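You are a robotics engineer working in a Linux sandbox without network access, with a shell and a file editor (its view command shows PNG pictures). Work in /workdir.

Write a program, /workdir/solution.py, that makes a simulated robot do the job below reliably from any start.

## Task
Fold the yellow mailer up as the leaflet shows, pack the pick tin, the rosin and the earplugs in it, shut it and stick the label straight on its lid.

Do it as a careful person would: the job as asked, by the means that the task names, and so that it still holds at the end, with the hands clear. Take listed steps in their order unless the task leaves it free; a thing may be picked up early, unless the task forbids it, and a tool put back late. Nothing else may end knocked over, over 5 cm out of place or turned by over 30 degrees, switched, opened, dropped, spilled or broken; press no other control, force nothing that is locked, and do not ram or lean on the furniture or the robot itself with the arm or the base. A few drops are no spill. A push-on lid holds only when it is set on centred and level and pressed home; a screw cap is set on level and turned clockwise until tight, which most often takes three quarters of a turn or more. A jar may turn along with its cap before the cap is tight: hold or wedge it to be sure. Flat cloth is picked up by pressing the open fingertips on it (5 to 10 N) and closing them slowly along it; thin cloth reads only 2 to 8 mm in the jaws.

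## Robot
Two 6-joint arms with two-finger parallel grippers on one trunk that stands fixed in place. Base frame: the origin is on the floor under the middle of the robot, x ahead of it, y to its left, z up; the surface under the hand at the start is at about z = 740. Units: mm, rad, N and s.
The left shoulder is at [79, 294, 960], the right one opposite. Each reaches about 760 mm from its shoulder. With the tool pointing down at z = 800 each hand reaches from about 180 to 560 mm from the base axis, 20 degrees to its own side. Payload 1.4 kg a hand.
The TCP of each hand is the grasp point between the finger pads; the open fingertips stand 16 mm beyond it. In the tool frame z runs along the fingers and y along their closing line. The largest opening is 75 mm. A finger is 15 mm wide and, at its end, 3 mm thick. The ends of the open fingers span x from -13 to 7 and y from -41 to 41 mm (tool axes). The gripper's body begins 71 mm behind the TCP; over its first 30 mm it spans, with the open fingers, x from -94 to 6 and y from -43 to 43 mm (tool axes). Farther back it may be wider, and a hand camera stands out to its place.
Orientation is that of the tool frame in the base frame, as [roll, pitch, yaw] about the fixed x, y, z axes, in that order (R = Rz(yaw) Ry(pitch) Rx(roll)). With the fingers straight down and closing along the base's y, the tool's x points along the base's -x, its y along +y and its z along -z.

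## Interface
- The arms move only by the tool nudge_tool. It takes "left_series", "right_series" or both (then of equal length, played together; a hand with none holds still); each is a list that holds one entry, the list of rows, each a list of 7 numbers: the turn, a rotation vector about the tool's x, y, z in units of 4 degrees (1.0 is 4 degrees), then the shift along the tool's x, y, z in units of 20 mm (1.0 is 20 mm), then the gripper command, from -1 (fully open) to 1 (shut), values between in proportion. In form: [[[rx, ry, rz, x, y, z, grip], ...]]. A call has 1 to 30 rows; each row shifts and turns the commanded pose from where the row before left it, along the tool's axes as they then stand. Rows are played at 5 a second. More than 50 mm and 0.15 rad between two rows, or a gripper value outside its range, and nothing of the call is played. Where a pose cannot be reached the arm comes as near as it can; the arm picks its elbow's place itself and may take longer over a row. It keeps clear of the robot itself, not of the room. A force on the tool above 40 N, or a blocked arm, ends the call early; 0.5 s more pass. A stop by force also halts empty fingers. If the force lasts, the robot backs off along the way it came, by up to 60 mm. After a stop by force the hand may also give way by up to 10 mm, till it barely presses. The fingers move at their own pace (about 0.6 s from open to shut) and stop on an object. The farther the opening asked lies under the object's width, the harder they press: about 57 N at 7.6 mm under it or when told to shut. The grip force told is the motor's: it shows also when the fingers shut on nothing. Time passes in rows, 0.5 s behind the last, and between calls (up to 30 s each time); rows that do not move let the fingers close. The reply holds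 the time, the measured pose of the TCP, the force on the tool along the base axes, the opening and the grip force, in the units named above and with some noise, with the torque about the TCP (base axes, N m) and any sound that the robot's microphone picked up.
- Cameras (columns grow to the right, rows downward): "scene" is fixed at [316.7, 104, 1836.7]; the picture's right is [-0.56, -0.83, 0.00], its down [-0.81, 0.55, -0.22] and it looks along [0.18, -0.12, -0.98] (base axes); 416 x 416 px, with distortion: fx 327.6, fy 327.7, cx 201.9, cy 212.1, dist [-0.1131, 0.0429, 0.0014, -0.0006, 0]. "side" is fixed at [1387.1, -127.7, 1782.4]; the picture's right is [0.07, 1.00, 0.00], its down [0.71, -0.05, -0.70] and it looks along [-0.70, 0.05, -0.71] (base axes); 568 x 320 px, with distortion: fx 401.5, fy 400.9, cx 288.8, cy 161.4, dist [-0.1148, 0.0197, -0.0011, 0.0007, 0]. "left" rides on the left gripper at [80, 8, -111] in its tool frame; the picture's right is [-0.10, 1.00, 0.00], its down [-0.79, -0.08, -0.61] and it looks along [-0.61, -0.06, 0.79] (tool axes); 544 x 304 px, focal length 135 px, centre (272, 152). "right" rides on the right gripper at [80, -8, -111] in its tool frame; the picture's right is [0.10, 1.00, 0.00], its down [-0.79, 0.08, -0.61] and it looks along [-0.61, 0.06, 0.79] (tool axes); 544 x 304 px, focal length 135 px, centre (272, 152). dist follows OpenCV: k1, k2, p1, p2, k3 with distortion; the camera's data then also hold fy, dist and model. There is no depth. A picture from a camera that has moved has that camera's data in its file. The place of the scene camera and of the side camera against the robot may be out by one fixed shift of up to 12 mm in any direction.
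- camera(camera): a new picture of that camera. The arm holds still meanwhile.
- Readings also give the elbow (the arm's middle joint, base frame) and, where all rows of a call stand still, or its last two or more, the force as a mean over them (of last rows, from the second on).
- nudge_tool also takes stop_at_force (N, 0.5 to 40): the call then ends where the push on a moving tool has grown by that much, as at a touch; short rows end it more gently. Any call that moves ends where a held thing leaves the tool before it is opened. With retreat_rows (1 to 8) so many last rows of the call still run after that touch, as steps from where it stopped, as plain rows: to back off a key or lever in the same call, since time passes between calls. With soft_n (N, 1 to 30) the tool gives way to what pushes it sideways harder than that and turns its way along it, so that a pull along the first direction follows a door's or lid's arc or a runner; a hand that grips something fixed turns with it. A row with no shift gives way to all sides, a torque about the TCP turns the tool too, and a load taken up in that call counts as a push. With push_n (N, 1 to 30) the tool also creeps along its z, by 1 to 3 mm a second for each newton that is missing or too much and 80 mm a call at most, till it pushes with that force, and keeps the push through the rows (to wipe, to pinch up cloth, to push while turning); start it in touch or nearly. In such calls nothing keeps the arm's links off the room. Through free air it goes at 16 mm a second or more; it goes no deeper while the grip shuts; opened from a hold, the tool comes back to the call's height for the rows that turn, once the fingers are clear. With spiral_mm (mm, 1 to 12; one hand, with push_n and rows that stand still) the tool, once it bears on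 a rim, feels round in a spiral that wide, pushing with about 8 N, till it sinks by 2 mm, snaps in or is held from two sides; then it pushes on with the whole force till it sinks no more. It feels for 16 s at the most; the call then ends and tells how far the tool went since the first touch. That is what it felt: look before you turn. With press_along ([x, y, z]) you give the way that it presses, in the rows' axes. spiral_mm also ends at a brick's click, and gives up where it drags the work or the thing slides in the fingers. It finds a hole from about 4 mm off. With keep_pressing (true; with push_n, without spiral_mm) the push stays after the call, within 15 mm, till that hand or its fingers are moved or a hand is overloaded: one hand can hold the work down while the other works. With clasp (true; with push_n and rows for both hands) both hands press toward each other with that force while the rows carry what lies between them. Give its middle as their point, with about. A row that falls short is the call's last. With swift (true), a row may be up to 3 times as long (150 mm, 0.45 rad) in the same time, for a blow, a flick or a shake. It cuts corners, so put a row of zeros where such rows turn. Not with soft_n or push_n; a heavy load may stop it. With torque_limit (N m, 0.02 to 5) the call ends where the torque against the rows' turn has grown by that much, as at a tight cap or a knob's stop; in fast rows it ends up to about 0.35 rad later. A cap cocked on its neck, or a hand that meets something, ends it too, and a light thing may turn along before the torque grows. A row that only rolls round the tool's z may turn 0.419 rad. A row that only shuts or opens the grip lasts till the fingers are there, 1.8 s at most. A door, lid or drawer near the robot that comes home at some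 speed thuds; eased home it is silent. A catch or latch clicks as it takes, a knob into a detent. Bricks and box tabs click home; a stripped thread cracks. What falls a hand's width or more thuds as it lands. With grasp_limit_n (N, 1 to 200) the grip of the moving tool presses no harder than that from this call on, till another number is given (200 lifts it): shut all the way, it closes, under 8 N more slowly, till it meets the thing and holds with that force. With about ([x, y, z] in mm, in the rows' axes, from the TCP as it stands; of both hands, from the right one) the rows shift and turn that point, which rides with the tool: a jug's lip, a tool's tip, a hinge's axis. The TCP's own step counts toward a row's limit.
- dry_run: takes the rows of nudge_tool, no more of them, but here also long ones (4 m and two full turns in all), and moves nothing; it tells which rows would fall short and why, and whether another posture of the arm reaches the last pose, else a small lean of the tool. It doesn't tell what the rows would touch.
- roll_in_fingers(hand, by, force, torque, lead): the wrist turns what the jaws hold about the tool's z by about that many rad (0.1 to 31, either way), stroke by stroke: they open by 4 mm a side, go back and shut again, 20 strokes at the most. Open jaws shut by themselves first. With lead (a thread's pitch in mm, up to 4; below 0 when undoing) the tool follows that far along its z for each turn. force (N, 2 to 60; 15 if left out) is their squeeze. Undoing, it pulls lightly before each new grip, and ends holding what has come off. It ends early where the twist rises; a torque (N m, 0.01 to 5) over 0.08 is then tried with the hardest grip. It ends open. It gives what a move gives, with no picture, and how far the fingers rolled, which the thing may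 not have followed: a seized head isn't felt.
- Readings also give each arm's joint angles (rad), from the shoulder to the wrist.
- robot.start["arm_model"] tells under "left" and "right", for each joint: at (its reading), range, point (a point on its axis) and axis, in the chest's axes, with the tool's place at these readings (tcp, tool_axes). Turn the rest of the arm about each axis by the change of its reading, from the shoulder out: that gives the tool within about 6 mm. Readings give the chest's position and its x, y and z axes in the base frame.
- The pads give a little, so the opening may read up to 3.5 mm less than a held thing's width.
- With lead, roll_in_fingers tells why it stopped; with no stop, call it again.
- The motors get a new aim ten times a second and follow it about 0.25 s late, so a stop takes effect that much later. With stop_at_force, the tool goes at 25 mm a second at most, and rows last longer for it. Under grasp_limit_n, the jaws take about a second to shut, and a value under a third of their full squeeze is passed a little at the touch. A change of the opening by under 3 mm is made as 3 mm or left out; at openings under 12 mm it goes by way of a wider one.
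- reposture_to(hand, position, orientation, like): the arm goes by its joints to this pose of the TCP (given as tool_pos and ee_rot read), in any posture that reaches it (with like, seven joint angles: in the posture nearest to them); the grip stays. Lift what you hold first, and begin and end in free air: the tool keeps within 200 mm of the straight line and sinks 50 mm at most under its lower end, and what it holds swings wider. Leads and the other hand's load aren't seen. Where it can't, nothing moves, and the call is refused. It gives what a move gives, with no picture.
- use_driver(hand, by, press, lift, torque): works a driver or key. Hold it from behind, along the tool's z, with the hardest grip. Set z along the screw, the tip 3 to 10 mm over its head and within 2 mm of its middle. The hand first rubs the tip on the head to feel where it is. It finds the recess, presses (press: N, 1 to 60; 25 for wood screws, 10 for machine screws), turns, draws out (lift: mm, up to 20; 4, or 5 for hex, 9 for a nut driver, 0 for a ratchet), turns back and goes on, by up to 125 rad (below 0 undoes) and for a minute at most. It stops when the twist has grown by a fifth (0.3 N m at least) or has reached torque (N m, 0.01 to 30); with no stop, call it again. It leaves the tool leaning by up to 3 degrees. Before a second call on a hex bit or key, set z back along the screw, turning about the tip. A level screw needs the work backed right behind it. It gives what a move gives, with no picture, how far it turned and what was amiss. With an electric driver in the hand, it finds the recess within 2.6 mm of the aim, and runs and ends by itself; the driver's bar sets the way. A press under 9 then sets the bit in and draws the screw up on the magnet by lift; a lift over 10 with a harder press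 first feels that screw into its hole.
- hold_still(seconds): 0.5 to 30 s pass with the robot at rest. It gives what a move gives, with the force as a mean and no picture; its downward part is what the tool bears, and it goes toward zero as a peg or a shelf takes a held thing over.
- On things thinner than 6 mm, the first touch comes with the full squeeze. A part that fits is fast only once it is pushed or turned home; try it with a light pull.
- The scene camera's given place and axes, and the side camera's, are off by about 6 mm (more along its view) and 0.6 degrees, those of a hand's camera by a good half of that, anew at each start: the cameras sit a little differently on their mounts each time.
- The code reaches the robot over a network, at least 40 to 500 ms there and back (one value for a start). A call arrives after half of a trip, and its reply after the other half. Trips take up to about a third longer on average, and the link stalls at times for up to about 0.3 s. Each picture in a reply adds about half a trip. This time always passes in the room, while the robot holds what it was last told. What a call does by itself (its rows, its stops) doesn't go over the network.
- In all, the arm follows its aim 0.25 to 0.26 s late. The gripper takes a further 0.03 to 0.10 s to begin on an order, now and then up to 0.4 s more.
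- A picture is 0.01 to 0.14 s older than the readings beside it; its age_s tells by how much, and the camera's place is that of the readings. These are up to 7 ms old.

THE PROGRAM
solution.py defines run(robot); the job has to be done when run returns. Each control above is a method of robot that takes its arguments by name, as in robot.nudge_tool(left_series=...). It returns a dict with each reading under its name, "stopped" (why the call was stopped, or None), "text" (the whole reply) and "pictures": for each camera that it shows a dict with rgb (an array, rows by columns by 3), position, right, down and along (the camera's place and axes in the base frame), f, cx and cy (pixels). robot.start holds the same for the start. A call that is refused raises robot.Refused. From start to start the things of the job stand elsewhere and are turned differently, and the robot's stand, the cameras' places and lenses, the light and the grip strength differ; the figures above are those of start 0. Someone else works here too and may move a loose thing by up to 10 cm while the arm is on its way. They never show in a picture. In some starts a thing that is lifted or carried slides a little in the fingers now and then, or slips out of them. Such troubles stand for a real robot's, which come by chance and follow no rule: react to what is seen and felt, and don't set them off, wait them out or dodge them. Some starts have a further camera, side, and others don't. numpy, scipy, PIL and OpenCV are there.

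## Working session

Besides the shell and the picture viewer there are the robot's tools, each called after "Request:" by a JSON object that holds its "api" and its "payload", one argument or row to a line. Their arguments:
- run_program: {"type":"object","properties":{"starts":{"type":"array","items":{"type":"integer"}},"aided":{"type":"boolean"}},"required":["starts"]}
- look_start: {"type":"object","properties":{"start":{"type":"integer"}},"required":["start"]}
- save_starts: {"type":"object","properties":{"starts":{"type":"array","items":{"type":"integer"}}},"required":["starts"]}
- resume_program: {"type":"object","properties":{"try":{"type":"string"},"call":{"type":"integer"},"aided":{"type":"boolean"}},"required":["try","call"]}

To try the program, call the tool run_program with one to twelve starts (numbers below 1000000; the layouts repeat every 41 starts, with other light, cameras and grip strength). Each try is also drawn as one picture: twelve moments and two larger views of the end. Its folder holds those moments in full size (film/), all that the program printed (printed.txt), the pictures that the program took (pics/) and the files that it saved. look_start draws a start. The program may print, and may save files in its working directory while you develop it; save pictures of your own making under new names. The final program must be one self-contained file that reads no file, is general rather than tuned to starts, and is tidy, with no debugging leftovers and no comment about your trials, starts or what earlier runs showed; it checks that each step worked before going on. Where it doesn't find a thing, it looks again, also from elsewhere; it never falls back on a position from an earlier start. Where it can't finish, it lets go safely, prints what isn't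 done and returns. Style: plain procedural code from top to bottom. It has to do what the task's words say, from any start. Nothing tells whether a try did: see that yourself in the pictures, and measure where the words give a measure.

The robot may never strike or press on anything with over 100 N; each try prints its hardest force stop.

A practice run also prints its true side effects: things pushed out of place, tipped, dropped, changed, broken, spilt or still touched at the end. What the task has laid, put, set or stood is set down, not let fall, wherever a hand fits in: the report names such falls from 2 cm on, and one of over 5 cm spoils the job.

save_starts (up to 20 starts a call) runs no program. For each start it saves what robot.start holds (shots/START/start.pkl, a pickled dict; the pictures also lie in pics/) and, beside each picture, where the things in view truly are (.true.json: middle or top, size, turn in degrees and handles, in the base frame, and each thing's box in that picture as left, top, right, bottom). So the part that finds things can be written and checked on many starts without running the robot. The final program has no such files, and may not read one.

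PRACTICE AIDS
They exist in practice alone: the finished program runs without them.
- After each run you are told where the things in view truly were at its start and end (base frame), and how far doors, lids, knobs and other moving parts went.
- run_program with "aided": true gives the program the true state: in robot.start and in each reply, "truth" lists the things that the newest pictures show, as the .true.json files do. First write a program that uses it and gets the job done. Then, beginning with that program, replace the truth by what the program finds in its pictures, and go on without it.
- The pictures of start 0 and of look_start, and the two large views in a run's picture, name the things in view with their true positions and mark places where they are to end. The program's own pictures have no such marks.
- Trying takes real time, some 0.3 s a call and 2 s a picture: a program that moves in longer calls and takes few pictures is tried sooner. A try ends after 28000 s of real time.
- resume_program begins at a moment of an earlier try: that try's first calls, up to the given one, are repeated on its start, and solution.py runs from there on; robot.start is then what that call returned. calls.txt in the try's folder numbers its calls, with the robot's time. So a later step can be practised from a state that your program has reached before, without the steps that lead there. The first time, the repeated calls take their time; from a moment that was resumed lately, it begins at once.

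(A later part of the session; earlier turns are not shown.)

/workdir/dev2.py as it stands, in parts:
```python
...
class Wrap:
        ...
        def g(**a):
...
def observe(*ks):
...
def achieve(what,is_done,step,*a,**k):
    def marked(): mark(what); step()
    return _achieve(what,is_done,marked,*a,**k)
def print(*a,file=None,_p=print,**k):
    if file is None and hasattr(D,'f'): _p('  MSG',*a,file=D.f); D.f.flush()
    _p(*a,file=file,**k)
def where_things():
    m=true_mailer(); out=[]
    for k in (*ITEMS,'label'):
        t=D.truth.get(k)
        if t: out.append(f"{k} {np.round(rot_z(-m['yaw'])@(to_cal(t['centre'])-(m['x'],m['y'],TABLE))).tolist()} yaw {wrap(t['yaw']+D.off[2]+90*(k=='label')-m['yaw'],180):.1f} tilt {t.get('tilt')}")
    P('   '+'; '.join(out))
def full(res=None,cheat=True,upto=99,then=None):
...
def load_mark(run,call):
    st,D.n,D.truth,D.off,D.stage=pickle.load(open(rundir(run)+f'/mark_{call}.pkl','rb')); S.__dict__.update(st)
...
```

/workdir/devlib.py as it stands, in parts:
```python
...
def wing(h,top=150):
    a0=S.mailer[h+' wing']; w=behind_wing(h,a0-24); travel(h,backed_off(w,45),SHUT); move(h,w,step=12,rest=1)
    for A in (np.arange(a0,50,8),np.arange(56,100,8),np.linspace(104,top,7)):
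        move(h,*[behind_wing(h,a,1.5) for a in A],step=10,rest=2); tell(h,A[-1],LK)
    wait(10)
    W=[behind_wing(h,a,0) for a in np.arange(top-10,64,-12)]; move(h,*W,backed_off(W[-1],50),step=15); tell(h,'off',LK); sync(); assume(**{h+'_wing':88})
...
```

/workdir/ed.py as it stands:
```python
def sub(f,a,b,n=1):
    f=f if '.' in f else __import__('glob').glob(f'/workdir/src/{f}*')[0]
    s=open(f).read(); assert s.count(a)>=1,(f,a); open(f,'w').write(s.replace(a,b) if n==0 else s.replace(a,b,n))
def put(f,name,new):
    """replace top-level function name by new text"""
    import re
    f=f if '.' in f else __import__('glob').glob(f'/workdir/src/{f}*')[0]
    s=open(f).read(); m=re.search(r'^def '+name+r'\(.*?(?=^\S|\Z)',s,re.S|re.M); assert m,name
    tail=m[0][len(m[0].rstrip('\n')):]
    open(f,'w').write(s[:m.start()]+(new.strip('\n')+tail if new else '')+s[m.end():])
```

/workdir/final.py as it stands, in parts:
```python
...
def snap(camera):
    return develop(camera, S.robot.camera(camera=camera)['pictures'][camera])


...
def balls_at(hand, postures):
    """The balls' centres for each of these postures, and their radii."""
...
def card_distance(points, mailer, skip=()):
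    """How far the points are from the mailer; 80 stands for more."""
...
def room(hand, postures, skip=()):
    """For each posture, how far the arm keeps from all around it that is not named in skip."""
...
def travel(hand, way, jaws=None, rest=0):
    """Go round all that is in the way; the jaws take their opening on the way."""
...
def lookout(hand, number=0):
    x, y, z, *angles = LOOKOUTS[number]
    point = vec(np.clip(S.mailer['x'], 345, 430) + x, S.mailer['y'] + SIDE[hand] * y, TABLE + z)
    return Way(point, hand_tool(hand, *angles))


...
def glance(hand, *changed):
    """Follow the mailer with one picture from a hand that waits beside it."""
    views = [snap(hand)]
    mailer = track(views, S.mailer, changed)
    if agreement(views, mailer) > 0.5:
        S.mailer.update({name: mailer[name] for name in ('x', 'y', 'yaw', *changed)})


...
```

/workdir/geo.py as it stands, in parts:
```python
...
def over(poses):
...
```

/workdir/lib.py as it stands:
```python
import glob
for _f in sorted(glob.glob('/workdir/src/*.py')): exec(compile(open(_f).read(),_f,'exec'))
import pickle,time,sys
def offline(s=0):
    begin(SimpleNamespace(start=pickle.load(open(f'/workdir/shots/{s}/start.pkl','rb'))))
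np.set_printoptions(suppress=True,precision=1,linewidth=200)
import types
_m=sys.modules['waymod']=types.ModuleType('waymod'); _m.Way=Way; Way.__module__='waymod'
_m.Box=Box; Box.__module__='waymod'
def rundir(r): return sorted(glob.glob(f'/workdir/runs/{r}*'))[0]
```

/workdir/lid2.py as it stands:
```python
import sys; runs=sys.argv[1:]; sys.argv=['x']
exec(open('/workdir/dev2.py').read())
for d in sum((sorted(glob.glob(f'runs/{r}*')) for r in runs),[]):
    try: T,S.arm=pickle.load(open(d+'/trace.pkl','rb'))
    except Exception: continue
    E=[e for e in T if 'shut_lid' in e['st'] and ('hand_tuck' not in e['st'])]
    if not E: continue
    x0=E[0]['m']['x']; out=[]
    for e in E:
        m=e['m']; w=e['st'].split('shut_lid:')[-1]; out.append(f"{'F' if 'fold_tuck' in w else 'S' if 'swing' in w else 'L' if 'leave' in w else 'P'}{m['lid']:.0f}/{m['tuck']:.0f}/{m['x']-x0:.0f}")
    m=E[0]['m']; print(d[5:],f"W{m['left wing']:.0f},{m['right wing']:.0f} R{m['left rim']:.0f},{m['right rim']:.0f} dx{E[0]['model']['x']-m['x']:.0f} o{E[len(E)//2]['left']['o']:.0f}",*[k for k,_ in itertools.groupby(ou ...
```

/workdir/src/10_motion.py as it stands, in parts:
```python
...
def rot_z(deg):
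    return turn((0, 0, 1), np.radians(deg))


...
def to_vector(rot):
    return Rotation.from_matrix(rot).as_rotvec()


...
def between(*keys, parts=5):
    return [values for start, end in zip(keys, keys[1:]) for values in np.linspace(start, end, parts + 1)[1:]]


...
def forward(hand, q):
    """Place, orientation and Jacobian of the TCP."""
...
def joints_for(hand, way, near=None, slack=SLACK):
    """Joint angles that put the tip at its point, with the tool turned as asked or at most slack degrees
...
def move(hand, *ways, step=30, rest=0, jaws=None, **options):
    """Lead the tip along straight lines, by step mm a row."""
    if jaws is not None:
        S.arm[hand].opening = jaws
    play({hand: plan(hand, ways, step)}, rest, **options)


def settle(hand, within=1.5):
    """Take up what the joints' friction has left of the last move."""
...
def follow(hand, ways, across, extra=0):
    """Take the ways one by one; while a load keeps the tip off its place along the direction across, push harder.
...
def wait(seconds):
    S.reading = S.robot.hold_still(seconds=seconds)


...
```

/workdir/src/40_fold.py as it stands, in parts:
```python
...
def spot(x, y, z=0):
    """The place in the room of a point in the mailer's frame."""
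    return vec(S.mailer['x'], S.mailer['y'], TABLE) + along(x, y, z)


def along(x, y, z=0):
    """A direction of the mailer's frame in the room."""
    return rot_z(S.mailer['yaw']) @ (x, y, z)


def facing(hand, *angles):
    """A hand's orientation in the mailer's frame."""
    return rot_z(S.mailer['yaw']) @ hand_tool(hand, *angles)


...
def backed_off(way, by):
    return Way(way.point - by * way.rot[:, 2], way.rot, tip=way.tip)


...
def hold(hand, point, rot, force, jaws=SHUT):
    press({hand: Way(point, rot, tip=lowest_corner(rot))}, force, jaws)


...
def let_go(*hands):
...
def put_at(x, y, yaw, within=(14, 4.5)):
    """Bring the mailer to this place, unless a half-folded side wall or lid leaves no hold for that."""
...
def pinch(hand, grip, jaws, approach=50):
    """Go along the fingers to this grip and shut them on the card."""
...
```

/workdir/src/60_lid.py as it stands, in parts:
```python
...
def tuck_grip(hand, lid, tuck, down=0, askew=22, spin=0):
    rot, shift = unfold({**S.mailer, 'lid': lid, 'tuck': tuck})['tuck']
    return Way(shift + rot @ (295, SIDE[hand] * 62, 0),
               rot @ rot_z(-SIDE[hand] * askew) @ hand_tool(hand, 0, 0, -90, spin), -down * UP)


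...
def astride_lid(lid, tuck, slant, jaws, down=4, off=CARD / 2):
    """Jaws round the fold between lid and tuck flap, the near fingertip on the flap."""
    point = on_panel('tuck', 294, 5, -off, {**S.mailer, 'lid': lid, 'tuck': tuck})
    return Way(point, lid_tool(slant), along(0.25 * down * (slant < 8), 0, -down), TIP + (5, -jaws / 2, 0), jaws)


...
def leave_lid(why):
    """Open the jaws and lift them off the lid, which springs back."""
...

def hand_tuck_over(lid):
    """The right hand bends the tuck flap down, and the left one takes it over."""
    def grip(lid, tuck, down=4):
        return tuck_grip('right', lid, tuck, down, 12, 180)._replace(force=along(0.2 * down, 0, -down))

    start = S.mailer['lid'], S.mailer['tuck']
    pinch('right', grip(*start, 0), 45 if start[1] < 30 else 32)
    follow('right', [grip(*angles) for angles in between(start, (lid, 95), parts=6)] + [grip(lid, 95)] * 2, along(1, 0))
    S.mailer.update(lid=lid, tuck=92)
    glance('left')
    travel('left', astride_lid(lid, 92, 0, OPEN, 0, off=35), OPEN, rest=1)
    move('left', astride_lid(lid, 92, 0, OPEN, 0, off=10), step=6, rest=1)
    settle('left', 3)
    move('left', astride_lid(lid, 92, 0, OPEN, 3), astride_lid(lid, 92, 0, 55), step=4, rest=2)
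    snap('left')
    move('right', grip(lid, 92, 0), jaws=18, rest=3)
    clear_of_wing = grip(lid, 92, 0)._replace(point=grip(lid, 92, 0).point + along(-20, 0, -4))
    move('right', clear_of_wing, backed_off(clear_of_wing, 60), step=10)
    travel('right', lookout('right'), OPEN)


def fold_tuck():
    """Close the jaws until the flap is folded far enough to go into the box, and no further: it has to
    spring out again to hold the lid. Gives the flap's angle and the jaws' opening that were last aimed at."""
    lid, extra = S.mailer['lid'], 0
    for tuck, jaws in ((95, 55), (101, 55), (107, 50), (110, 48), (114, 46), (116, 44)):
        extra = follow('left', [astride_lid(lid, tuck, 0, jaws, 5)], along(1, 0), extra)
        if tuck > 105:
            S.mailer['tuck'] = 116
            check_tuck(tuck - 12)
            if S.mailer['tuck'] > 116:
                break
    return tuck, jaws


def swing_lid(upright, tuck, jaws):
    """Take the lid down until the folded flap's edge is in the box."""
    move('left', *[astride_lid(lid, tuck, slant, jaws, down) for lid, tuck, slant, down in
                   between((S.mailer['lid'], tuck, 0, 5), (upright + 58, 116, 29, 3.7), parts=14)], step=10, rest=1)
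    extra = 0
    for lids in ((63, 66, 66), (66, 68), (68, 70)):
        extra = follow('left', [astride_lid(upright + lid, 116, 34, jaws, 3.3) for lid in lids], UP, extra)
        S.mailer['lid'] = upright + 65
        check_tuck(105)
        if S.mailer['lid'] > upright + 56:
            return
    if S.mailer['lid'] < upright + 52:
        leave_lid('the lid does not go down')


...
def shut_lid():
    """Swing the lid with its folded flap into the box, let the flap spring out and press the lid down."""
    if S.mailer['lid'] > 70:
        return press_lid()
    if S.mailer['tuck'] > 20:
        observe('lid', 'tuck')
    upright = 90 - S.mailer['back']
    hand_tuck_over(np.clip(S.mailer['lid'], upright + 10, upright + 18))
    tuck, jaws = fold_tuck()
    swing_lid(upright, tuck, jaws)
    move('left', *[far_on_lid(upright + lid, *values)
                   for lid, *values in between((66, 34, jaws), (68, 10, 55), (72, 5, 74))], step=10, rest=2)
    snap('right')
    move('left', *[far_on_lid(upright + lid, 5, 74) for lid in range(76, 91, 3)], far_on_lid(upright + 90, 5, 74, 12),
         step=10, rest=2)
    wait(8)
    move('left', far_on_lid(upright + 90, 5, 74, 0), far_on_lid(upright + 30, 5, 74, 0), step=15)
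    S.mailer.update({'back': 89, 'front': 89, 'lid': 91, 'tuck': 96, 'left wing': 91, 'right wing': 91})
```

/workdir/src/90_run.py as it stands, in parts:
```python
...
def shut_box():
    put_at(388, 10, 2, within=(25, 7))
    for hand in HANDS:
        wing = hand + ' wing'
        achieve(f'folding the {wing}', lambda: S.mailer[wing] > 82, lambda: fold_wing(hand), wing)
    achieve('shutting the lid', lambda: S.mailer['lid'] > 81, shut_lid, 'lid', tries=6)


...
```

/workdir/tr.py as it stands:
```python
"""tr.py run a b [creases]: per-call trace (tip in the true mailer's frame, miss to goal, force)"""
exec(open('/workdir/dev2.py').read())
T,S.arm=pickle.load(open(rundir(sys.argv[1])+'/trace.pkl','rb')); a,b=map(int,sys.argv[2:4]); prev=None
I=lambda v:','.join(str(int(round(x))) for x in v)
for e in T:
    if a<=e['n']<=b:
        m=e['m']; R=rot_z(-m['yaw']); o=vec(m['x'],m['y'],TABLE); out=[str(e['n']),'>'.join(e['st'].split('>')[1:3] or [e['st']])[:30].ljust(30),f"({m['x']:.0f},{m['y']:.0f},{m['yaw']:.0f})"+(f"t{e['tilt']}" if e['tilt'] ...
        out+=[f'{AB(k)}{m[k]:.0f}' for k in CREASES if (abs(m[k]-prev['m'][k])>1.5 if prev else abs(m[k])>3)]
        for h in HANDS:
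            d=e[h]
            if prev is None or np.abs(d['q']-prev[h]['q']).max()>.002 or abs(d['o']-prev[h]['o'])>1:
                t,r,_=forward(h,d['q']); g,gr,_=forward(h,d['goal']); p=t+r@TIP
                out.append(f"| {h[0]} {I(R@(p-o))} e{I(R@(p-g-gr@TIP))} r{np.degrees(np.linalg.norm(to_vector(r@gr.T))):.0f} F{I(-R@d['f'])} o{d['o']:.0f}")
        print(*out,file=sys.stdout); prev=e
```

```bash
cd /workdir; cat > t1.py <<'E'
import sys; sys.argv=['x']
exec(open('/workdir/dev2.py').read())
load_mark('105_start148',694)
for (x,y,yaw) in ((395,10,2),(365,0,-5),(450,20,8),(440,-15,-6)):
  for lid,tuck in ((39,66),(55,66)):
    S.mailer.update(x=x,y=y,yaw=yaw,lid=lid,tuck=tuck)
    out=[]
    for name,rot in dict(a=(-90,35,0),b=(-90,45,0),c=(-90,55,0),d=(-90,45,10)).items():
        w=Way(spot(-59,62,56),facing('left',*rot)); q=joints_for('left',w); q2=joints_for('left',backed_off(w,50))
        S.arm['left'].opening=30
        if q is None or q2 is None: out.append(name+' none'); continue
        out.append(f"{name} {np.degrees(np.linalg.norm(to_vector(forward('left',q)[1]@w.rot.T))):.0f} r{room('left',[q,q2],('front',)).round()}")
    print(x,y,yaw,lid,*out)
    out=[]; q=None
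    for l in (lid,30,15,0,-15,-30):
        w=tuck_grip('right',l,tuck,0,12,180); q=joints_for('right',w,q)
        out.append(f"{l}:"+('none' if q is None else f"{np.degrees(np.linalg.norm(to_vector(forward('right',q)[1]@w.rot.T))):.0f}"))
    print('     ',*out)
E
python t1.py
```

```text
395 10 2 39 a 0 r[-14.  -4.] b 0 r[-16.   2.] c 0 r[-7.  4.] d 0 r[-15.   6.]
      39:6 30:3 15:0 0:0 -15:0 -30:0
395 10 2 55 a 0 r[-12.  -4.] b 0 r[-14.   1.] c 0 r[-9.  4.] d 0 r[-13.   6.]
      55:11 30:3 15:0 0:0 -15:0 -30:0
365 0 -5 39 a 0 r[-14.  -4.] b 0 r[-16.   2.] c 0 r[-7.  4.] d 0 r[-15.   6.]
      39:16 30:7 15:1 0:0 -15:0 -30:1
365 0 -5 55 a 0 r[-12.  -4.] b 0 r[-14.   1.] c 0 r[-9.  4.] d 0 r[-13.   6.]
      55:24 30:7 15:1 0:0 -15:0 -30:1
450 20 8 39 a 0 r[-14.  -4.] b 0 r[-16.   2.] c 0 r[-7.  4.] d 0 r[-15.   6.]
      39:3 30:0 15:0 0:0 -15:0 -30:0
450 20 8 55 a 0 r[-12.  -4.] b 0 r[-14.   1.] c 0 r[-9.  4.] d 0 r[-13.   6.]
      55:7 30:0 15:0 0:0 -15:0 -30:0
440 -15 -6 39 a 0 r[-14.  -4.] b 0 r[-16.   2.] c 0 r[-7.  4.] d 0 r[-15.   6.]
      39:6 30:3 15:0 0:0 -15:0 -30:0
440 -15 -6 55 a 0 r[-12.  -4.] b 0 r[-14.   1.] c 0 r[-9.  4.] d 0 r[-13.   6.]
      55:11 30:3 15:0 0:0 -15:0 -30:0
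```

```bash
cd /workdir; cat > t1.py <<'E'
import sys; sys.argv=['x']
exec(open('/workdir/dev2.py').read())
load_mark('105_start148',694)
S.arm['left'].opening=26
for (x,y,yaw) in ((395,10,2),(365,0,-5),(450,20,8)):
  for lid,tuck in ((39,66),(55,66)):
    S.mailer.update(x=x,y=y,yaw=yaw,lid=lid,tuck=tuck)
    out=[]
    for name,(p,rot) in dict(a=((-59,72,60),(-90,35,0,180)),b=((-59,70,62),(-90,45,0,180)),c=((-59,76,63),(-90,55,0,0)),d=((-59,76,64),(-90,50,0,0)),
          e=((-40,100,60),(0,0,0,0)),f=((-40,100,60),(0,50,-25,0)),g=((-40,100,60),(0,60,-15,0)),h=((-48,97,76),(-90,60,0,0)),i=((-48,97,76),(-60,55,0,0))).items():
        w=Way(spot(*p),facing('left',*rot)); q=joints_for('left',w); q2=joints_for('left',backed_off(w,50))
        if q is None or q2 is None: out.append(name+' none'); continue
        sk=('front',) if name<'e' else ('left outer','left rim','left inner','left front ear','left back ear','front')
        c,r=balls_at('left',q); g=card_distance(c[0],S.mailer,sk)-r; k=g.argmin()
        out.append(f"{name} {np.degrees(np.linalg.norm(to_vector(forward('left',q)[1]@w.rot.T))):.0f} r{room('left',[q,q2],sk).round()}@{((c[0,k]-spot(0,0))@rot_z(yaw)).round()}")
    print(x,y,yaw,lid,*out,sep='  ')
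E
python t1.py
```

```text
395  10  2  39  a 1 r[-10.   8.]@[-41. 104.  71.]  b 0 r[-10.  13.]@[-42. 104.  68.]  c 0 r[-8. 17.]@[-34.  94. 159.]  d 0 r[-15.  20.]@[-34.  86. 161.]  e 0 r[-14. -13.]@[ -8.  88. 156.]  f 3 r[ 2. 14.]@[-47.  99.  98.]  g 3 r[-2. -3.]@[-61. 100. 159.]  h 0 r[ 7. 36.]@[-33. 100.  78.]  i 0 r[ 7. 36.]@[-76. 101. 149.]
395  10  2  55  a 1 r[-10.   7.]@[-41. 104.  71.]  b 0 r[-10.  12.]@[-42. 104.  68.]  c 0 r[-8. 17.]@[-42.  87.  95.]  d 0 r[-11.  20.]@[-37.  87. 138.]  e 0 r[-15.  -9.]@[-12.  75. 126.]  f 3 r[-6. 10.]@[-46.  92.  82.]  g 3 r[-9.  0.]@[-79.  91. 124.]  h 0 r[ 4. 36.]@[-33. 100.  78.]  i 0 r[ 3. 36.]@[-72. 100. 128.]
365  0  -5  39  a 0 r[-9.  8.]@[-42. 104.  71.]  b 0 r[-10.  13.]@[-42. 104.  68.]  c 0 r[-8. 18.]@[-34.  94. 159.]  d 0 r[-15.  20.]@[-34.  86. 161.]  e 0 r[-14. -13.]@[ -8.  88. 156.]  f 18 r[ 1. 15.]@[-40.  93.  83.]  g 20 r[-6.  1.]@[-75.  87. 161.]  h 0 r[ 7. 36.]@[-33. 100.  78.]  i 0 r[ 7. 36.]@[-76. 101. 149.]
365  0  -5  55  a 0 r[-9.  7.]@[-42. 104.  71.]  b 0 r[-10.  12.]@[-42. 104.  68.]  c 0 r[-8. 18.]@[-42.  87.  95.]  d 0 r[-11.  20.]@[-37.  87. 138.]  e 0 r[-15.  -9.]@[-12.  75. 126.]  f 18 r[-7. 12.]@[-40.  88.  70.]  g 20 r[-10.  -1.]@[-43.  89.  81.]  h 0 r[ 4. 36.]@[-33. 100.  78.]  i 0 r[ 3. 36.]@[-72. 100. 128.]
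450  20  8  39  a 5 r[-10.   8.]@[-39. 103.  71.]  b 4 r[-10.  13.]@[-40. 103.  68.]  c 0 r[-8. 17.]@[-34.  94. 159.]  d 0 r[-15.  20.]@[-34.  86. 161.]  e 0 r[-14. -13.]@[ -8.  88. 156.]  f 0 r[ 3. 26.]@[-49.  99.  97.]  g 0 r[ 1. 22.]@[-67. 100. 157.]  h 0 r[ 7. 36.]@[-33. 100.  78.]  i 0 r[ 7. 36.]@[-76. 101. 149.]
450  20  8  55  a 5 r[-10.   7.]@[-39. 103.  71.]  b 4 r[-10.  12.]@[-40. 103.  68.]  c 0 r[-8. 17.]@[-42.  87.  95.]  d 0 r[-11.  20.]@[-37.  87. 138.]  e 0 r[-15.  -9.]@[-12.  75. 126.]  f 0 r[-6. 12.]@[-47.  92.  82.]  g 0 r[-8.  7.]@[-83.  91. 122.]  h 0 r[ 4. 36.]@[-33. 100.  78.]  i 0 r[ 3. 36.]@[-72. 100. 128.]
```

```bash
cd /workdir; cat > e.py <<'E'
exec(open('ed.py').read())
put('60','hand_tuck_over','''
def tuck_end(lid, tuck, down=0):
    """The right hand's grip on the end of the tuck flap, which leaves room for the left hand."""
    return tuck_grip('right', lid, tuck, down, 12, 180)._replace(force=along(0.2 * down, 0, -down))


def release_tuck():
    """The right hand lets go of the flap and leaves toward its edge, clear of the wing."""
    grip = tuck_end(S.mailer['lid'], S.mailer['tuck'])
    move('right', grip, jaws=18, rest=3)
    clear_of_wing = grip._replace(point=grip.point + along(-20, 0, -4))
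    move('right', clear_of_wing, backed_off(clear_of_wing, 60), step=10)
    travel('right', lookout('right'), OPEN)


def stand_lid_up():
    """Bend back a lid that has stayed half shut, while the left hand holds the box down by its side wall."""
    lid, tuck = S.mailer['lid'], S.mailer['tuck']
    hold('left', spot(-46, 99, TOP), facing('left', -90, 60), 10)
    pinch('right', tuck_end(lid, tuck), 32)
    move('right', *[tuck_end(angle, tuck) for angle in np.linspace(lid, -25, 12)], step=10, rest=2)
    wait(8)
    move('right', *[tuck_end(angle, tuck) for angle in (-15, -5, 5)], step=10)
    S.mailer['lid'] = 10
    release_tuck()
    let_go('left')


def hand_tuck_over(lid):
    """The right hand bends the tuck flap down, and the left one takes it over."""
    start = S.mailer['lid'], S.mailer['tuck']
    pinch('right', tuck_end(*start), 45 if start[1] < 30 else 32)
    follow('right', [tuck_end(*angles, 4) for angles in between(start, (lid, 95), parts=6) + [(lid, 95)] * 2], along(1, 0))
    S.mailer.update(lid=lid, tuck=92)
    glance('left')
    travel('left', astride_lid(lid, 92, 0, OPEN, 0, off=35), OPEN, rest=1)
    move('left', astride_lid(lid, 92, 0, OPEN, 0, off=10), step=6, rest=1)
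    settle('left', 3)
    move('left', astride_lid(lid, 92, 0, OPEN, 3), astride_lid(lid, 92, 0, 55), step=4, rest=2)
    snap('left')
    release_tuck()
''')
sub('60',"""        observe('lid', 'tuck')
    upright = 90 - S.mailer['back']
""","""        observe('lid', 'tuck')
    upright = 90 - S.mailer['back']
    if S.mailer['lid'] > upright + 22:
        return stand_lid_up()
    put_at(388, 10, 2, within=(35, 12))
""")
sub('60',"116, 29, 3.7)","116, 29, 3)")
sub('60',"116, 34, jaws, 3.3)","116, 34, jaws, 2.7)")
sub('90',"shut_lid, 'lid', tries=6)","shut_lid, 'lid', tries=9)")
E
python e.py; cat > solution.py <<'E'
exec(open('/workdir/dev2.py').read())
def then():
    achieve('shutting the lid', lambda: S.mailer['lid'] > 81, shut_lid, 'lid', tries=3); where_things()
run=full(cheat=False,res=[('105_start148',694)],then=then)
E
```

```text
(no output)
```

Request:
{"api": "resume_program", "payload": {
  "try": "105_start148",
  "call": 694,
  "aided": true
}}

```text
start 148: the program ran to its end; ended at 1567 s after 103 calls; force stops 0; side effects: none; picture: runs/106_start148/film.png
truly, at the start (base frame, mm): yellow mailer middle [334.0, 12.0, 741.0], turned -72.0 degrees; pick tin middle [254.0, 331.0, 748.0], turned -79.0 degrees; yellow mailer inside top [337.0, 14.0, 743.0], turned -72.0 degrees; rosin middle [505.0, 393.0, 748.0], turned 156.0 degrees; earplugs middle [370.0, 334.0, 748.0], turned -104.0 degrees; label middle [342.0, -406.0, 815.0], turned -87.0 degrees; yellow mailer front wall middle [243.0, -18.0, 741.0], turned to 0.0 degrees (shut 90.0, open 0.0); yellow mailer right front ear middle [284.0, -138.0, 741.0], turned to -0.0 degrees (shut 90.0, open 0.0); yellow mailer right outer wall middle [378.0, -121.0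, 741.0], turned to -0.0 degrees (shut 90.0, open 0.0); yellow mailer right wall top middle [391.0, -159.0, 741.0], turned to 0.0 degrees (shut 90.0, open 0.0); yellow mailer left front ear middle [204.0, 102.0, 741.0], turned to -0.0 degrees (shut 90.0, open 0.0); yellow mailer back wall middle [425.0, 43.0, 741.0], turned to -0.0 degrees (shut 90.0, open 0.0); yellow mailer right back ear middle [463.0, -78.0, 741.0], turned to 0.0 degrees (shut 90.0, open 0.0); yellow mailer left inner wall middle [264.0, 222.0, 741.0], turned to 0.0 degrees (shut 90.0, open 0.0); yellow mailer left outer wall middle [289.0, 146.0, 741.0], turned to -0.0 degrees (shut 90.0, open 0.0); yellow mailer right inner wall middle [403.0, -197.0, 741.0], turned to 0.0 degrees (shut 90.0, open 0.0)
truly, at the end (base frame, mm): yellow mailer middle [494.0, 27.0, 741.0], turned -91.0 degrees; pick tin middle [492.0, -2.0, 751.0], turned -1.0 degrees; yellow mailer inside top [498.0, 27.0, 743.0], turned -91.0 degrees; rosin middle [496.0, 64.0, 751.0], turned 178.0 degrees; earplugs middle [488.0, 6.0, 768.0], turned 179.0 degrees; label middle [342.0, -406.0, 815.0], turned -87.0 degrees; yellow mailer right lid wing middle [516.0, -63.0, 868.0], turned to 94.3 degrees (shut 90.0, open 0.0); yellow mailer right wall top middle [493.0, -73.0, 816.0], turned to 83.6 degrees (shut 90.0, open 0.0); yellow mailer left lid wing middle [518.0, 118.0, 868.0], turned to 92.3 degrees (shut 90.0, open 0.0); yellow mailer left wall top middle [495.0, 128.0, 816.0], turned to 85.8 degrees (shut 90.0, open 0.0); yellow mailer right outer wall middle [493.0, -76.0, 779.0], turned to 89.7 degrees (shut 90.0, open 0.0); yellow mailer right inner wall middle [493.0, -69.0, 780.0], turned to 95.8 degrees (shut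 90.0, open 0.0); yellow mailer left outer wall middle [495.0, 131.0, 779.0], turned to 89.6 degrees (shut 90.0, open 0.0); yellow mailer left inner wall middle [495.0, 124.0, 780.0], turned to 93.6 degrees (shut 90.0, open 0.0); yellow mailer tuck flap middle [503.0, 27.0, 938.0], turned to 66.1 degrees (shut 90.0, open 0.0); yellow mailer lid middle [544.0, 27.0, 872.0], turned to 8.5 degrees (shut 90.0, open 0.0)
truly, parts that move: yellow mailer front wall turns from 90 (shut) to 0 (open) degrees: 0 at the start, 0 to 91 on the way, 90.6 at the end; yellow mailer right front ear turns from 90 (shut) to 0 (open) degrees: -0 at the start, -0 to -0 on the way, -0 at the end; yellow mailer right outer wall turns from 90 (shut) to 0 (open) degrees: -0 at the start, -0 to 89.7 on the way, 89.7 at the end; yellow mailer right wall top turns from 90 (shut) to 0 (open) degrees: 0 at the start, 0 to 83.9 on the way, 83.6 at the end; yellow mailer left front ear turns from 90 (shut) to 0 (open) degrees: -0 at the start, -0 to -0 on the way, -0 at the end; yellow mailer back wall turns from 90 (shut) to 0 (open) degrees: -0 at the start, -0 to 91 on the way, 90 at the end; yellow mailer right back ear turns from 90 (shut) to 0 (open) degrees: 0 at the start, 0 to 0 on the way, 0 at the end; yellow mailer left inner wall turns from 90 (shut) to 0 (open) degrees: 0 at the start, 0 to 93.7 on the way, 93.6 at the end
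shutting the lid: the tuck flap has slipped
```

```bash
cd /workdir; cat runs/106_start148/out.txt | cut -c1-200; python tr.py 106_start148 694 800 | cut -c1-170
```

```text
resumed 105_start148 694
== 694 t1358 r90 shutting the lid
   T (395,10,1.9) front90 back91 lid39 tuck66 LFE90 LBE90 LW92 LO90 LR86 LI94 RFE90 RBE90 RW94 RO90 RR84 RI96  | 0.7 x+6 RFE-7 RR+6
   T (391,8,-0.1) front90 back90 lid6 tuck66 LFE90 LBE90 LW92 LO90 LR86 LI94 RFE90 RBE90 RW94 RO90 RR84 RI96  | 0.7 x+6 RFE-7 RR+6
== 721 t1421 r190 shutting the lid
   T (391,8,-0.1) front90 back90 lid6 tuck66 LFE90 LBE90 LW92 LO90 LR86 LI94 RFE90 RBE90 RW94 RO90 RR84 RI96  | 0.7 x+7 RFE-7 RR+6
  MSG shutting the lid: the tuck flap has slipped
   T (491,16,-0.1) front91 back91 lid44 tuck66 LFE90 LBE90 LW92 LO90 LR86 LI94 RFE90 RBE90 RW94 RO90 RR84 RI96  | 0.8 x+8 tuck-11 RFE-7 RR+6
== 770 t1499 r311 shutting the lid
   T (491,16,-0.1) front91 back91 lid44 tuck66 LFE90 LBE90 LW92 LO90 LR86 LI94 RFE90 RBE90 RW94 RO90 RR84 RI96  | 0.8 x+8 lid-6 tuck+6 RFE-7 RR+6
   T (488,15,-3.1) front91 back90 lid8 tuck66 LFE90 LBE90 LW92 LO90 LR86 LI94 RFE90 RBE90 RW94 RO90 RR84 RI96  | 0.8 x+6 lid-7 tuck+6 RFE-7 RR+6
FAILED GiveUp('shutting the lid') then:3>achieve:78>achieve:96
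end call 797 t 1566 real 409 cpu 30
695 shut_lid:149>observe:30        (395,10,2) front90 back91 lid39 tuck66 LFE90 LBE90 LW92 LO90 LR86 LI94 RFE90 RBE90 RW94 RO90 RR84 RI96 | l 13,217,158 e-1,2,-2 r0 F2,-1
696 shut_lid:149>observe:30        (395,10,2) | r -1,-214,160 e0,1,0 r0 F2,0,0 o74
700 shut_lid:152>stand_lid_up:84   (395,10,2) | l -41,97,110 e-2,2,-4 r1 F1,2,-1 o0 | r 0,-214,160 e1,0,0 r0 F1,1,1 o74
701 shut_lid:152>stand_lid_up:84   (395,10,2) | l -41,98,86 e-2,3,-3 r1 F0,0,-1 o0
702 shut_lid:152>stand_lid_up:84   (395,10,2) LW94 | l -36,96,80 e3,0,1 r1 F-1,2,-11 o0
703 shut_lid:152>stand_lid_up:85   (395,10,2) | l -36,95,81 e3,0,1 r2 F0,1,-10 o0 | r -65,-119,137 e2,-7,-8 r1 F0,1,-2 o32
704 shut_lid:152>stand_lid_up:85   (395,10,2) | r -69,-111,144 e-2,1,-2 r1 F-1,0,0 o32
705 shut_lid:152>stand_lid_up:85   (395,10,2) | l -36,95,81 e4,0,1 r2 F1,0,-12 o0 | r -63,-99,146 e1,1,0 r0 F1,0,-1 o32
706 shut_lid:152>stand_lid_up:85   (395,10,2) | r -65,-101,146 e0,0,0 r0 F-1,-1,2 o32
707 shut_lid:152>stand_lid_up:85   (395,10,2) RW99 | r -57,-63,149 e0,0,0 r0 F1,1,-1 o32
708 shut_lid:152>stand_lid_up:85   (397,9,3)t4z7 lid46 tuck63 LW98 RW94 | l -36,97,80 e4,0,1 r2 F0,0,-12 o0 | r -66,-56,152 e-6,5,3 r2 F2,-1,-1 o2
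709 shut_lid:152>stand_lid_up:86   (394,8,1)t1z3 back88 lid-15 tuck66 LW92 | l -36,96,80 e4,-1,1 r2 F-1,0,-11 o0 | r 63,-60,218 e-6,1,4 r2 F4,0,-1 o2
710 shut_lid:152>stand_lid_up:87   (394,8,1)t1z3 | l -36,96,80 e4,-1,1 r2 F0,0,-12 o0 | r 64,-60,218 e-5,1,4 r2 F3,0,-1 o2
711 shut_lid:152>stand_lid_up:88   (392,8,-0)t1 lid10 tuck69 | r -3,-61,200 e-5,1,2 r2 F0,0,-3 o2
712 shut_lid:152>stand_lid_up:90   (392,8,-0) | l -35,94,80 e4,-1,1 r2 F-1,2,-10 o0 | r -9,-61,192 e-1,1,-1 r0 F-1,1,-2 o18
713 shut_lid:152>stand_lid_up:90   (392,8,-0) lid6 tuck66 | r -40,-121,191 e-1,1,1 r0 F-1,0,-1 o18
714 shut_lid:152>stand_lid_up:90   (392,8,-0) | r 9,-214,161 e-1,0,1 r0 F0,-1,2 o75
715 shut_lid:152>stand_lid_up:91   (391,8,-0) | l -35,92,82 e-1,-2,3 r2 F2,1,-1 o0 | r 10,-214,161 e0,1,1 r0 F0,0,1 o75
716 shut_lid:152>stand_lid_up:91   (391,8,-0) | l -34,93,119 e0,-1,5 r1 F0,0,2 o0
717 attempt:82><lambda             (391,8,-0) | l 11,215,161 e1,0,1 r0 F2,0,2 o75
718 attempt:82><lambda             (391,8,-0) | l 11,215,162 e1,0,2 r0 F2,0,2 o75 | r 10,-214,162 e0,0,2 r0 F0,0,2 o75
722 shut_lid:149>observe:30        (391,8,-0) | l 4,214,161 e-2,0,1 r0 F-1,0,1 o75 | r 11,-213,163 e0,1,3 r1 F1,0,1 o75
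723 shut_lid:149>observe:30        (391,8,-0) | r 4,-216,159 e-2,0,-1 r0 F-2,-1,-1 o75
727 shut_lid:154>hand_tuck_over:97 (391,8,-0) | l 3,214,160 e-3,0,0 r0 F-2,0,0 o75 | r -7,-112,202 e-5,0,-4 r0 F2,1,-2 o32
728 shut_lid:154>hand_tuck_over:97 (391,8,-0) | r 0,-100,205 e0,0,0 r0 F2,0,-1 o32
729 shut_lid:154>hand_tuck_over:97 (392,9,-0) RW97 | r 7,-65,204 e1,0,1 r0 F2,2,-2 o32
730 shut_lid:154>hand_tuck_over:97 (392,9,-0) tuck68 RW94 | r 6,-63,204 e0,1,1 r0 F2,1,-2 o2
731 shut_lid:154>hand_tuck_over:98 (392,9,-0) tuck73 | r 5,-63,198 e1,1,-1 r0 F0,1,-3 o2
732 shut_lid:154>hand_tuck_over:98 (392,9,-0) tuck77 | r 2,-63,195 e0,1,0 r0 F1,2,-5 o2
733 shut_lid:154>hand_tuck_over:98 (392,9,-0) tuck80 | r -2,-63,190 e-1,1,0 r0 F0,0,-5 o2
734 shut_lid:154>hand_tuck_over:98 (393,8,1) lid12 tuck83 | r -6,-62,187 e-1,1,2 r1 F0,2,-5 o2
735 shut_lid:154>hand_tuck_over:98 (395,7,2)t1z2 lid16 tuck84 | r -13,-60,183 e-4,1,2 r1 F0,0,-6 o2
736 shut_lid:154>hand_tuck_over:98 (397,6,3)t2z3 lid19 tuck87 | r -17,-59,180 e-5,2,3 r1 F1,0,-5 o2
737 shut_lid:154>hand_tuck_over:98 (397,6,3)t2z3 | r -17,-59,179 e-5,2,2 r1 F2,1,-6 o2
738 shut_lid:154>hand_tuck_over:98 (397,6,3)t2z3
740 shut_lid:154>hand_tuck_over:10 (397,7,3)t2z3 | l 22,2,217 e-1,1,-1 r0 F2,-1,0 o75
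741 shut_lid:154>hand_tuck_over:10 (397,7,3)t2z3 | l 29,2,191 e0,1,-2 r0 F-1,0,-1 o75
742 shut_lid:154>hand_tuck_over:10 (397,7,3)t2z4 | l 22,1,186 e2,0,2 r0 F-2,1,-5 o55 | r -17,-60,179 e-4,1,2 r2 F2,1,-4 o2
744 shut_lid:154>hand_tuck_over:10 (405,8,6) lid22 tuck82 | l 16,3,183 e3,3,-1 r1 F-1,1,-3 o55 | r -20,-61,182 e-1,0,2 r1 F2,0,-2 o18
745 shut_lid:154>hand_tuck_over:10 (405,8,6) | r -55,-117,173 e0,1,0 r0 F-2,0,1 o18
746 shut_lid:154>hand_tuck_over:10 (405,8,6) | l 15,3,183 e2,3,-2 r1 F-2,-1,-2 o55 | r -27,-214,162 e0,1,2 r0 F1,1,2 o75
747 shut_lid:155>fold_tuck:114     (405,8,6) lid25 tuck87 | l 13,4,177 e0,5,-5 r2 F-1,0,-4 o55 | r -27,-214,163 e1,1,3 r0 F0,0,1 o75
748 shut_lid:155>fold_tuck:114     (405,8,6) lid29 tuck101 | l 11,6,165 e-4,6,-13 r2 F2,0,-4 o55
749 shut_lid:155>fold_tuck:114     (408,8,6) tuck105 | l 7,6,161 e-4,6,-12 r2 F1,1,-5 o50
751 shut_lid:155>fold_tuck:114     (424,11,5) lid33 | l 2,8,158 e-2,6,-13 r2 F3,0,-3 o47
753 shut_lid:155>fold_tuck:114     (447,13,3) | l 2,8,158 e3,6,-10 r2 F2,-1,-2 o47
755 shut_lid:155>fold_tuck:114     (475,15,1) lid35 | l -4,8,155 e1,6,-12 r2 F5,0,-2 o44
757 shut_lid:156>swing_lid:125     (488,16,-0) lid68 tuck94 | l -43,6,102 e-2,3,-3 r1 F0,0,-2 o44 | r -87,-223,164 e1,1,4 r0 F-1,-1,1 o75
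758 shut_lid:156>swing_lid:129     (489,16,-0) lid74 tuck90 | l -47,5,93 e-3,2,-4 r1 F-1,0,-4 o44
759 shut_lid:156>swing_lid:129     (490,16,-0) lid78 tuck85 | l -49,5,86 e-4,2,-6 r1 F1,0,-4 o44
760 shut_lid:156>swing_lid:129     (490,16,-0) | l -49,5,86 e-4,2,-6 r1 F-1,-1,-3 o44
762 shut_lid:156>swing_lid:131     (491,16,-0) lid73 tuck78 | l -52,6,84 e-2,1,-2 r1 F1,-1,-2 o75
763 shut_lid:156>swing_lid:131     (491,16,-0) lid44 tuck66 | l -53,6,184 e0,0,1 r1 F1,1,1 o75 | r -90,-223,164 e1,1,4 r0 F0,-1,1 o75
764 withdraw:73                    (491,16,-0) | r -90,-223,165 e2,1,5 r1 F0,0,1 o75
765 withdraw:73                    (491,16,-0)
766 attempt:82><lambda             (491,16,-0) | l -61,215,160 e1,0,0 r0 F2,0,0 o75 | r -90,-223,165 e0,1,0 r0 F-1,0,2 o75
767 attempt:82><lambda             (491,16,-0) | r -61,-214,159 e0,1,-1 r0 F2,1,1 o75
771 shut_lid:149>observe:30        (491,16,-0) | l -62,215,159 e0,1,-1 r0 F2,0,0 o75 | r -61,-214,160 e0,1,0 r0 F2,2,1 o75
772 shut_lid:149>observe:30        (491,16,-0)
776 shut_lid:152>stand_lid_up:84   (491,16,-0) | l -37,98,112 e0,1,-2 r1 F4,0,0 o0
777 shut_lid:152>stand_lid_up:84   (491,16,-0) | l -38,97,87 e-1,1,-2 r0 F-1,1,-1 o0
778 shut_lid:152>stand_lid_up:84   (491,16,-0) | l -33,96,82 e3,0,2 r2 F-1,-1,-13 o0
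779 shut_lid:152>stand_lid_up:85   (491,16,-0) | l -34,97,82 e3,0,2 r1 F-1,-1,-12 o0 | r -74,-109,133 e1,2,0 r0 F2,0,-1 o32
780 shut_lid:152>stand_lid_up:85   (491,16,-0) | r -72,-97,134 e0,1,0 r0 F1,1,0 o32
781 shut_lid:152>stand_lid_up:85   (491,16,-0) RW99 | l -34,97,82 e3,0,2 r2 F0,-1,-11 o0 | r -65,-61,139 e-1,0,1 r1 F1,1,0 o32
782 shut_lid:152>stand_lid_up:85   (491,16,-0)t3z6 lid50 LW97 RW94 | l -34,97,81 e2,0,2 r1 F0,-1,-12 o0 | r -70,-56,140 e-6,6,3 r2 F2,-1,-1 o2
783 shut_lid:152>stand_lid_up:86   (489,16,-1)t1z2 back88 lid-12 LW92 | l -33,95,81 e3,-1,2 r2 F0,0,-11 o0 | r 54,-60,217 e-8,3,5 r2 F3,1,-1 o2
784 shut_lid:152>stand_lid_up:87   (489,16,-1)t1z2 | r 54,-60,218 e-8,3,5 r2 F3,0,-1 o2
785 shut_lid:152>stand_lid_up:88   (487,15,-2) lid13 tuck71 | l -33,95,81 e2,-1,1 r2 F-2,2,-10 o0 | r -9,-60,198 e-5,2,4 r2 F-2,0,1 o2
786 shut_lid:152>stand_lid_up:90   (487,15,-2) tuck68 | l -33,95,81 e3,-1,1 r2 F0,2,-10 o0 | r -14,-60,190 e-1,2,2 r1 F0,0,-2 o18
787 shut_lid:152>stand_lid_up:90   (487,15,-2) lid11 tuck66 | r -49,-120,184 e-3,1,0 r0 F-2,-1,1 o18
788 shut_lid:152>stand_lid_up:90   (487,15,-2) | r -52,-216,158 e-2,1,-2 r0 F0,-1,0 o74
789 shut_lid:152>stand_lid_up:91   (487,15,-2) | l -31,91,85 e2,-3,6 r2 F3,0,-1 o0
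790 shut_lid:152>stand_lid_up:91   (487,15,-2) | l -32,92,118 e1,-2,4 r1 F1,0,2 o0
791 attempt:82><lambda             (488,15,-3) lid8 | l -71,211,160 e-2,-1,0 r0 F1,0,0 o75 | r -49,-217,158 e-2,1,-2 r0 F0,0,-1 o74
792 attempt:82><lambda             (488,15,-3) | l -72,211,159 e-2,-1,-1 r1 F0,0,0 o75 | r -50,-217,157 e-3,1,-3 r0 F0,1,0 o74
796 withdraw:73                    (488,15,-3) | l -73,211,159 e-1,0,0 r0 F-1,0,0 o75
797 withdraw:73                    (488,15,-3)
```

```bash
cd /workdir; python tr.py 105_start148 650 682 | cut -c1-170; python lid2.py 101 104 | cut -c1-260
```

```text
651 shut_lid:130>hand_tuck_over:73 (385,11,-0) front89 back90 LFE90 LBE90 LW92 LO90 LR86 LI94 RFE90 RBE90 RW94 RO90 RR84 RI96 | l 6,217,160 e-1,1,0 r0 F-2,0,0 o75 | r 65,
652 shut_lid:130>hand_tuck_over:73 (385,11,-0) | r 63,-101,244 e-1,1,-1 r0 F-3,1,1 o45
653 shut_lid:130>hand_tuck_over:73 (385,11,-0) | r 64,-100,243 e-1,1,-2 r1 F1,0,1 o45
654 shut_lid:130>hand_tuck_over:73 (385,11,-0) | r 65,-101,247 e1,0,2 r1 F1,-1,1 o45
655 shut_lid:130>hand_tuck_over:73 (385,11,-0) | r 64,-101,245 e0,0,0 r0 F-1,0,-1 o45
656 shut_lid:130>hand_tuck_over:73 (385,11,-0) | r 65,-64,237 e0,0,0 r1 F3,1,0 o45
657 shut_lid:130>hand_tuck_over:73 (386,8,3) | l 16,219,160 e-1,1,0 r0 F-2,0,0 o75 | r 62,-64,237 e1,0,-1 r1 F1,0,0 o2
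658 shut_lid:130>hand_tuck_over:74 (388,9,2) lid4 tuck11 | r 40,-64,235 e-2,-1,-1 r2 F-1,2,-4 o2
659 shut_lid:130>hand_tuck_over:74 (390,10,1) tuck28 | r 25,-64,230 e0,-2,1 r2 F-1,1,-5 o2
660 shut_lid:130>hand_tuck_over:74 (390,10,1) tuck46 | r 11,-63,219 e0,-1,0 r1 F0,1,-7 o2
661 shut_lid:130>hand_tuck_over:74 (390,10,1) lid8 tuck62 | l 4,217,160 e-2,0,0 r0 F-2,0,0 o75 | r 0,-63,206 e0,-1,0 r0 F1,2,-7 o2
662 shut_lid:130>hand_tuck_over:74 (391,10,1) lid9 tuck77 | r -9,-63,193 e-1,-1,1 r1 F0,3,-7 o2
663 shut_lid:130>hand_tuck_over:74 (394,8,3)t2z4 lid14 tuck90 | r -18,-59,181 e-3,1,4 r1 F0,-1,-5 o2
664 shut_lid:130>hand_tuck_over:74 (395,8,3)t2z4 | l 6,218,159 e-2,0,-1 r0 F-2,0,-1 o75 | r -19,-59,181 e-4,1,4 r1 F1,1,-6 o2
665 shut_lid:130>hand_tuck_over:74 (395,8,3)t2z4 | r -19,-59,180 e-3,1,3 r1 F0,0,-6 o2
667 shut_lid:130>hand_tuck_over:77 (395,8,3)t2z4 | l 13,3,217 e0,1,-1 r0 F2,-2,0 o75 | r -18,-59,180 e-3,1,3 r1 F1,0,-6 o2
668 shut_lid:130>hand_tuck_over:78 (395,8,3)t2z4 | l 17,3,190 e-1,1,-3 r0 F1,0,-2 o75
669 shut_lid:130>hand_tuck_over:79 (395,8,3)t2z4 | l 18,1,191 e0,-1,-2 r0 F-2,1,0 o75
670 shut_lid:130>hand_tuck_over:80 (395,8,3)t2z4 | l 11,5,184 e1,2,-1 r0 F-2,1,-4 o55 | r -18,-59,180 e-3,1,3 r2 F1,1,-5 o3
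672 shut_lid:130>hand_tuck_over:82 (394,10,2) lid10 tuck94 | l 13,4,183 e2,3,-1 r1 F-1,0,-3 o55 | r -18,-62,181 e-2,2,2 r1 F2,0,-2 o18
673 shut_lid:130>hand_tuck_over:84 (394,10,2) | l 12,3,183 e2,2,-1 r1 F-2,0,-3 o55 | r -51,-121,172 e-3,1,0 r0 F-1,-1,2 o18
674 shut_lid:130>hand_tuck_over:85 (394,10,2) | l 12,3,183 e2,3,-2 r1 F-2,0,-3 o55 | r -19,-217,157 e-2,0,-3 r1 F-1,0,-1 o74
675 shut_lid:131>fold_tuck:93      (394,10,2) tuck99 | l 13,5,178 e2,5,-4 r1 F0,0,-4 o55 | r -20,-216,157 e-3,0,-3 r1 F-1,-1,-2 o74
676 shut_lid:131>fold_tuck:93      (394,10,2) tuck106 | l 14,6,171 e2,5,-7 r2 F0,0,-5 o55 | r -21,-217,156 e-4,-1,-4 r1 F0,-1,0 o74
677 shut_lid:131>fold_tuck:93      (394,10,2) lid12 tuck110 | l 14,5,167 e2,4,-6 r2 F0,0,-4 o50
679 shut_lid:131>fold_tuck:93      (394,10,2) tuck114 | l 14,5,164 e3,5,-7 r2 F2,-1,-3 o47 | r -21,-216,156 e-4,0,-4 r1 F-1,0,-1 o74
681 shut_lid:132>swing_lid:104     (394,10,2) lid21 | l 2,5,158 e7,4,-1 r2 F-4,1,-2 o48
682 shut_lid:132>swing_lid:104     (394,10,2) lid35 tuck108 | l -16,5,146 e3,4,1 r1 F-1,0,-4 o48
101_start128 W89,92 R89,82 dx-1 o49 F10/98/0 F9/109/0 F11/115/-1 S45/128/-1 S52/128/-1 S57/127/-1 S61/124/-1 P66/106/-0 P91/88/-0
101_start133 W93,93 R86,86 dx-5 o48 F12/94/0 F12/108/0 F12/113/0 F11/124/0 S44/132/2 S50/132/2 S54/132/2 S58/130/2 P64/106/4 P91/88/4
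101_start142 W90,92 R87,82 dx-5 o48 F10/93/0 F10/102/0 F12/106/0 F10/115/0 S49/124/-3 S56/123/-3 S61/122/-3 S63/121/-3 P66/106/-5 P91/88/-5
101_start144 W87,89 R80,93 dx-3 o50 F10/101/0 F10/110/0 F10/115/0 S50/120/0 S60/117/0 S66/113/1 S67/113/1 P72/103/6 P91/88/6
101_start145 W90,89 R78,82 dx-3 o48 F10/101/0 F10/110/0 F10/116/0 S43/130/-2 S49/132/-2 S54/131/-2 S59/130/-2 P62/107/-4 P91/88/-4
101_start148 W92,94 R86,84 dx2 o48 F6/106/0 F7/114/0 F8/119/0 F7/126/0 S40/135/0 S46/135/0 S51/135/0 S54/133/0 P59/107/0 P91/88/0
101_start158 W87,92 R81,89 dx-4 o47 F9/97/0 F10/106/0 F11/112/0 F10/117/0 S47/124/1 S54/122/2 S64/116/2 S66/115/2 P69/105/3 P91/88/3
101_start160 W88,92 R85,81 dx-2 o48 F8/99/0 F9/109/0 F10/113/0 F10/120/0 S50/125/1 S59/122/1 S67/118/2 S68/118/2 P72/103/2 P91/88/2
104_start148 W92,94 R86,84 dx2 o50 F7/103/0 F7/114/0 F8/119/0 S15/122/-1 S23/122/-1 S34/124/-3 S51/125/-3 S60/123/-3 S66/121/-2 P66/106/-2 P91/88/-2
```

```bash
cd /workdir; cat > e.py <<'E'
exec(open('ed.py').read())
sub('60',"""    if S.mailer['tuck'] > 20:
        observe('lid', 'tuck')
    upright = 90 - S.mailer['back']
    if S.mailer['lid'] > upright + 22:
        return stand_lid_up()
    put_at(388, 10, 2, within=(35, 12))
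    hand_tuck_over(np.clip(S.mailer['lid'], upright + 10, upright + 18))
""","""    if S.mailer['tuck'] > 20:
        observe('lid', 'tuck')
        if S.mailer['lid'] + S.mailer['back'] > 98:
            return stand_lid_up()
        put_at(388, 10, 2, within=(30, 9))
    upright = 90 - S.mailer['back']
    hand_tuck_over(np.clip(S.mailer['lid'], upright + 10, upright + 18))
""")
sub('60',"np.linspace(lid, -25, 12)","np.linspace(lid, -40, 14)")
sub('60',"for angle in (-15, -5, 5)]","for angle in (-30, -20, -10)]")
sub('60',"S.mailer['lid'] = 10\n","S.mailer['lid'] = -3\n")
sub('60',"""    lid, extra = S.mailer['lid'], 0
""","""    lid, start, extra = S.mailer['lid'], S.mailer['x'], 0
""")
sub('60',"""            if S.mailer['tuck'] > 116:
                break
""","""            if S.mailer['tuck'] > 116:
                break
            if S.mailer['x'] > start + 20:
                leave_lid('the box slides away')
""")
E
python e.py; cat > solution.py <<'E'
exec(open('/workdir/dev2.py').read())
def then():
    achieve('shutting the lid', lambda: S.mailer['lid'] > 81, shut_lid, 'lid', tries=4); where_things()
run=full(cheat=False,res=[('105_start148',694),('106_start148',770)],then=then)
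E
```

```text
(no output)
```

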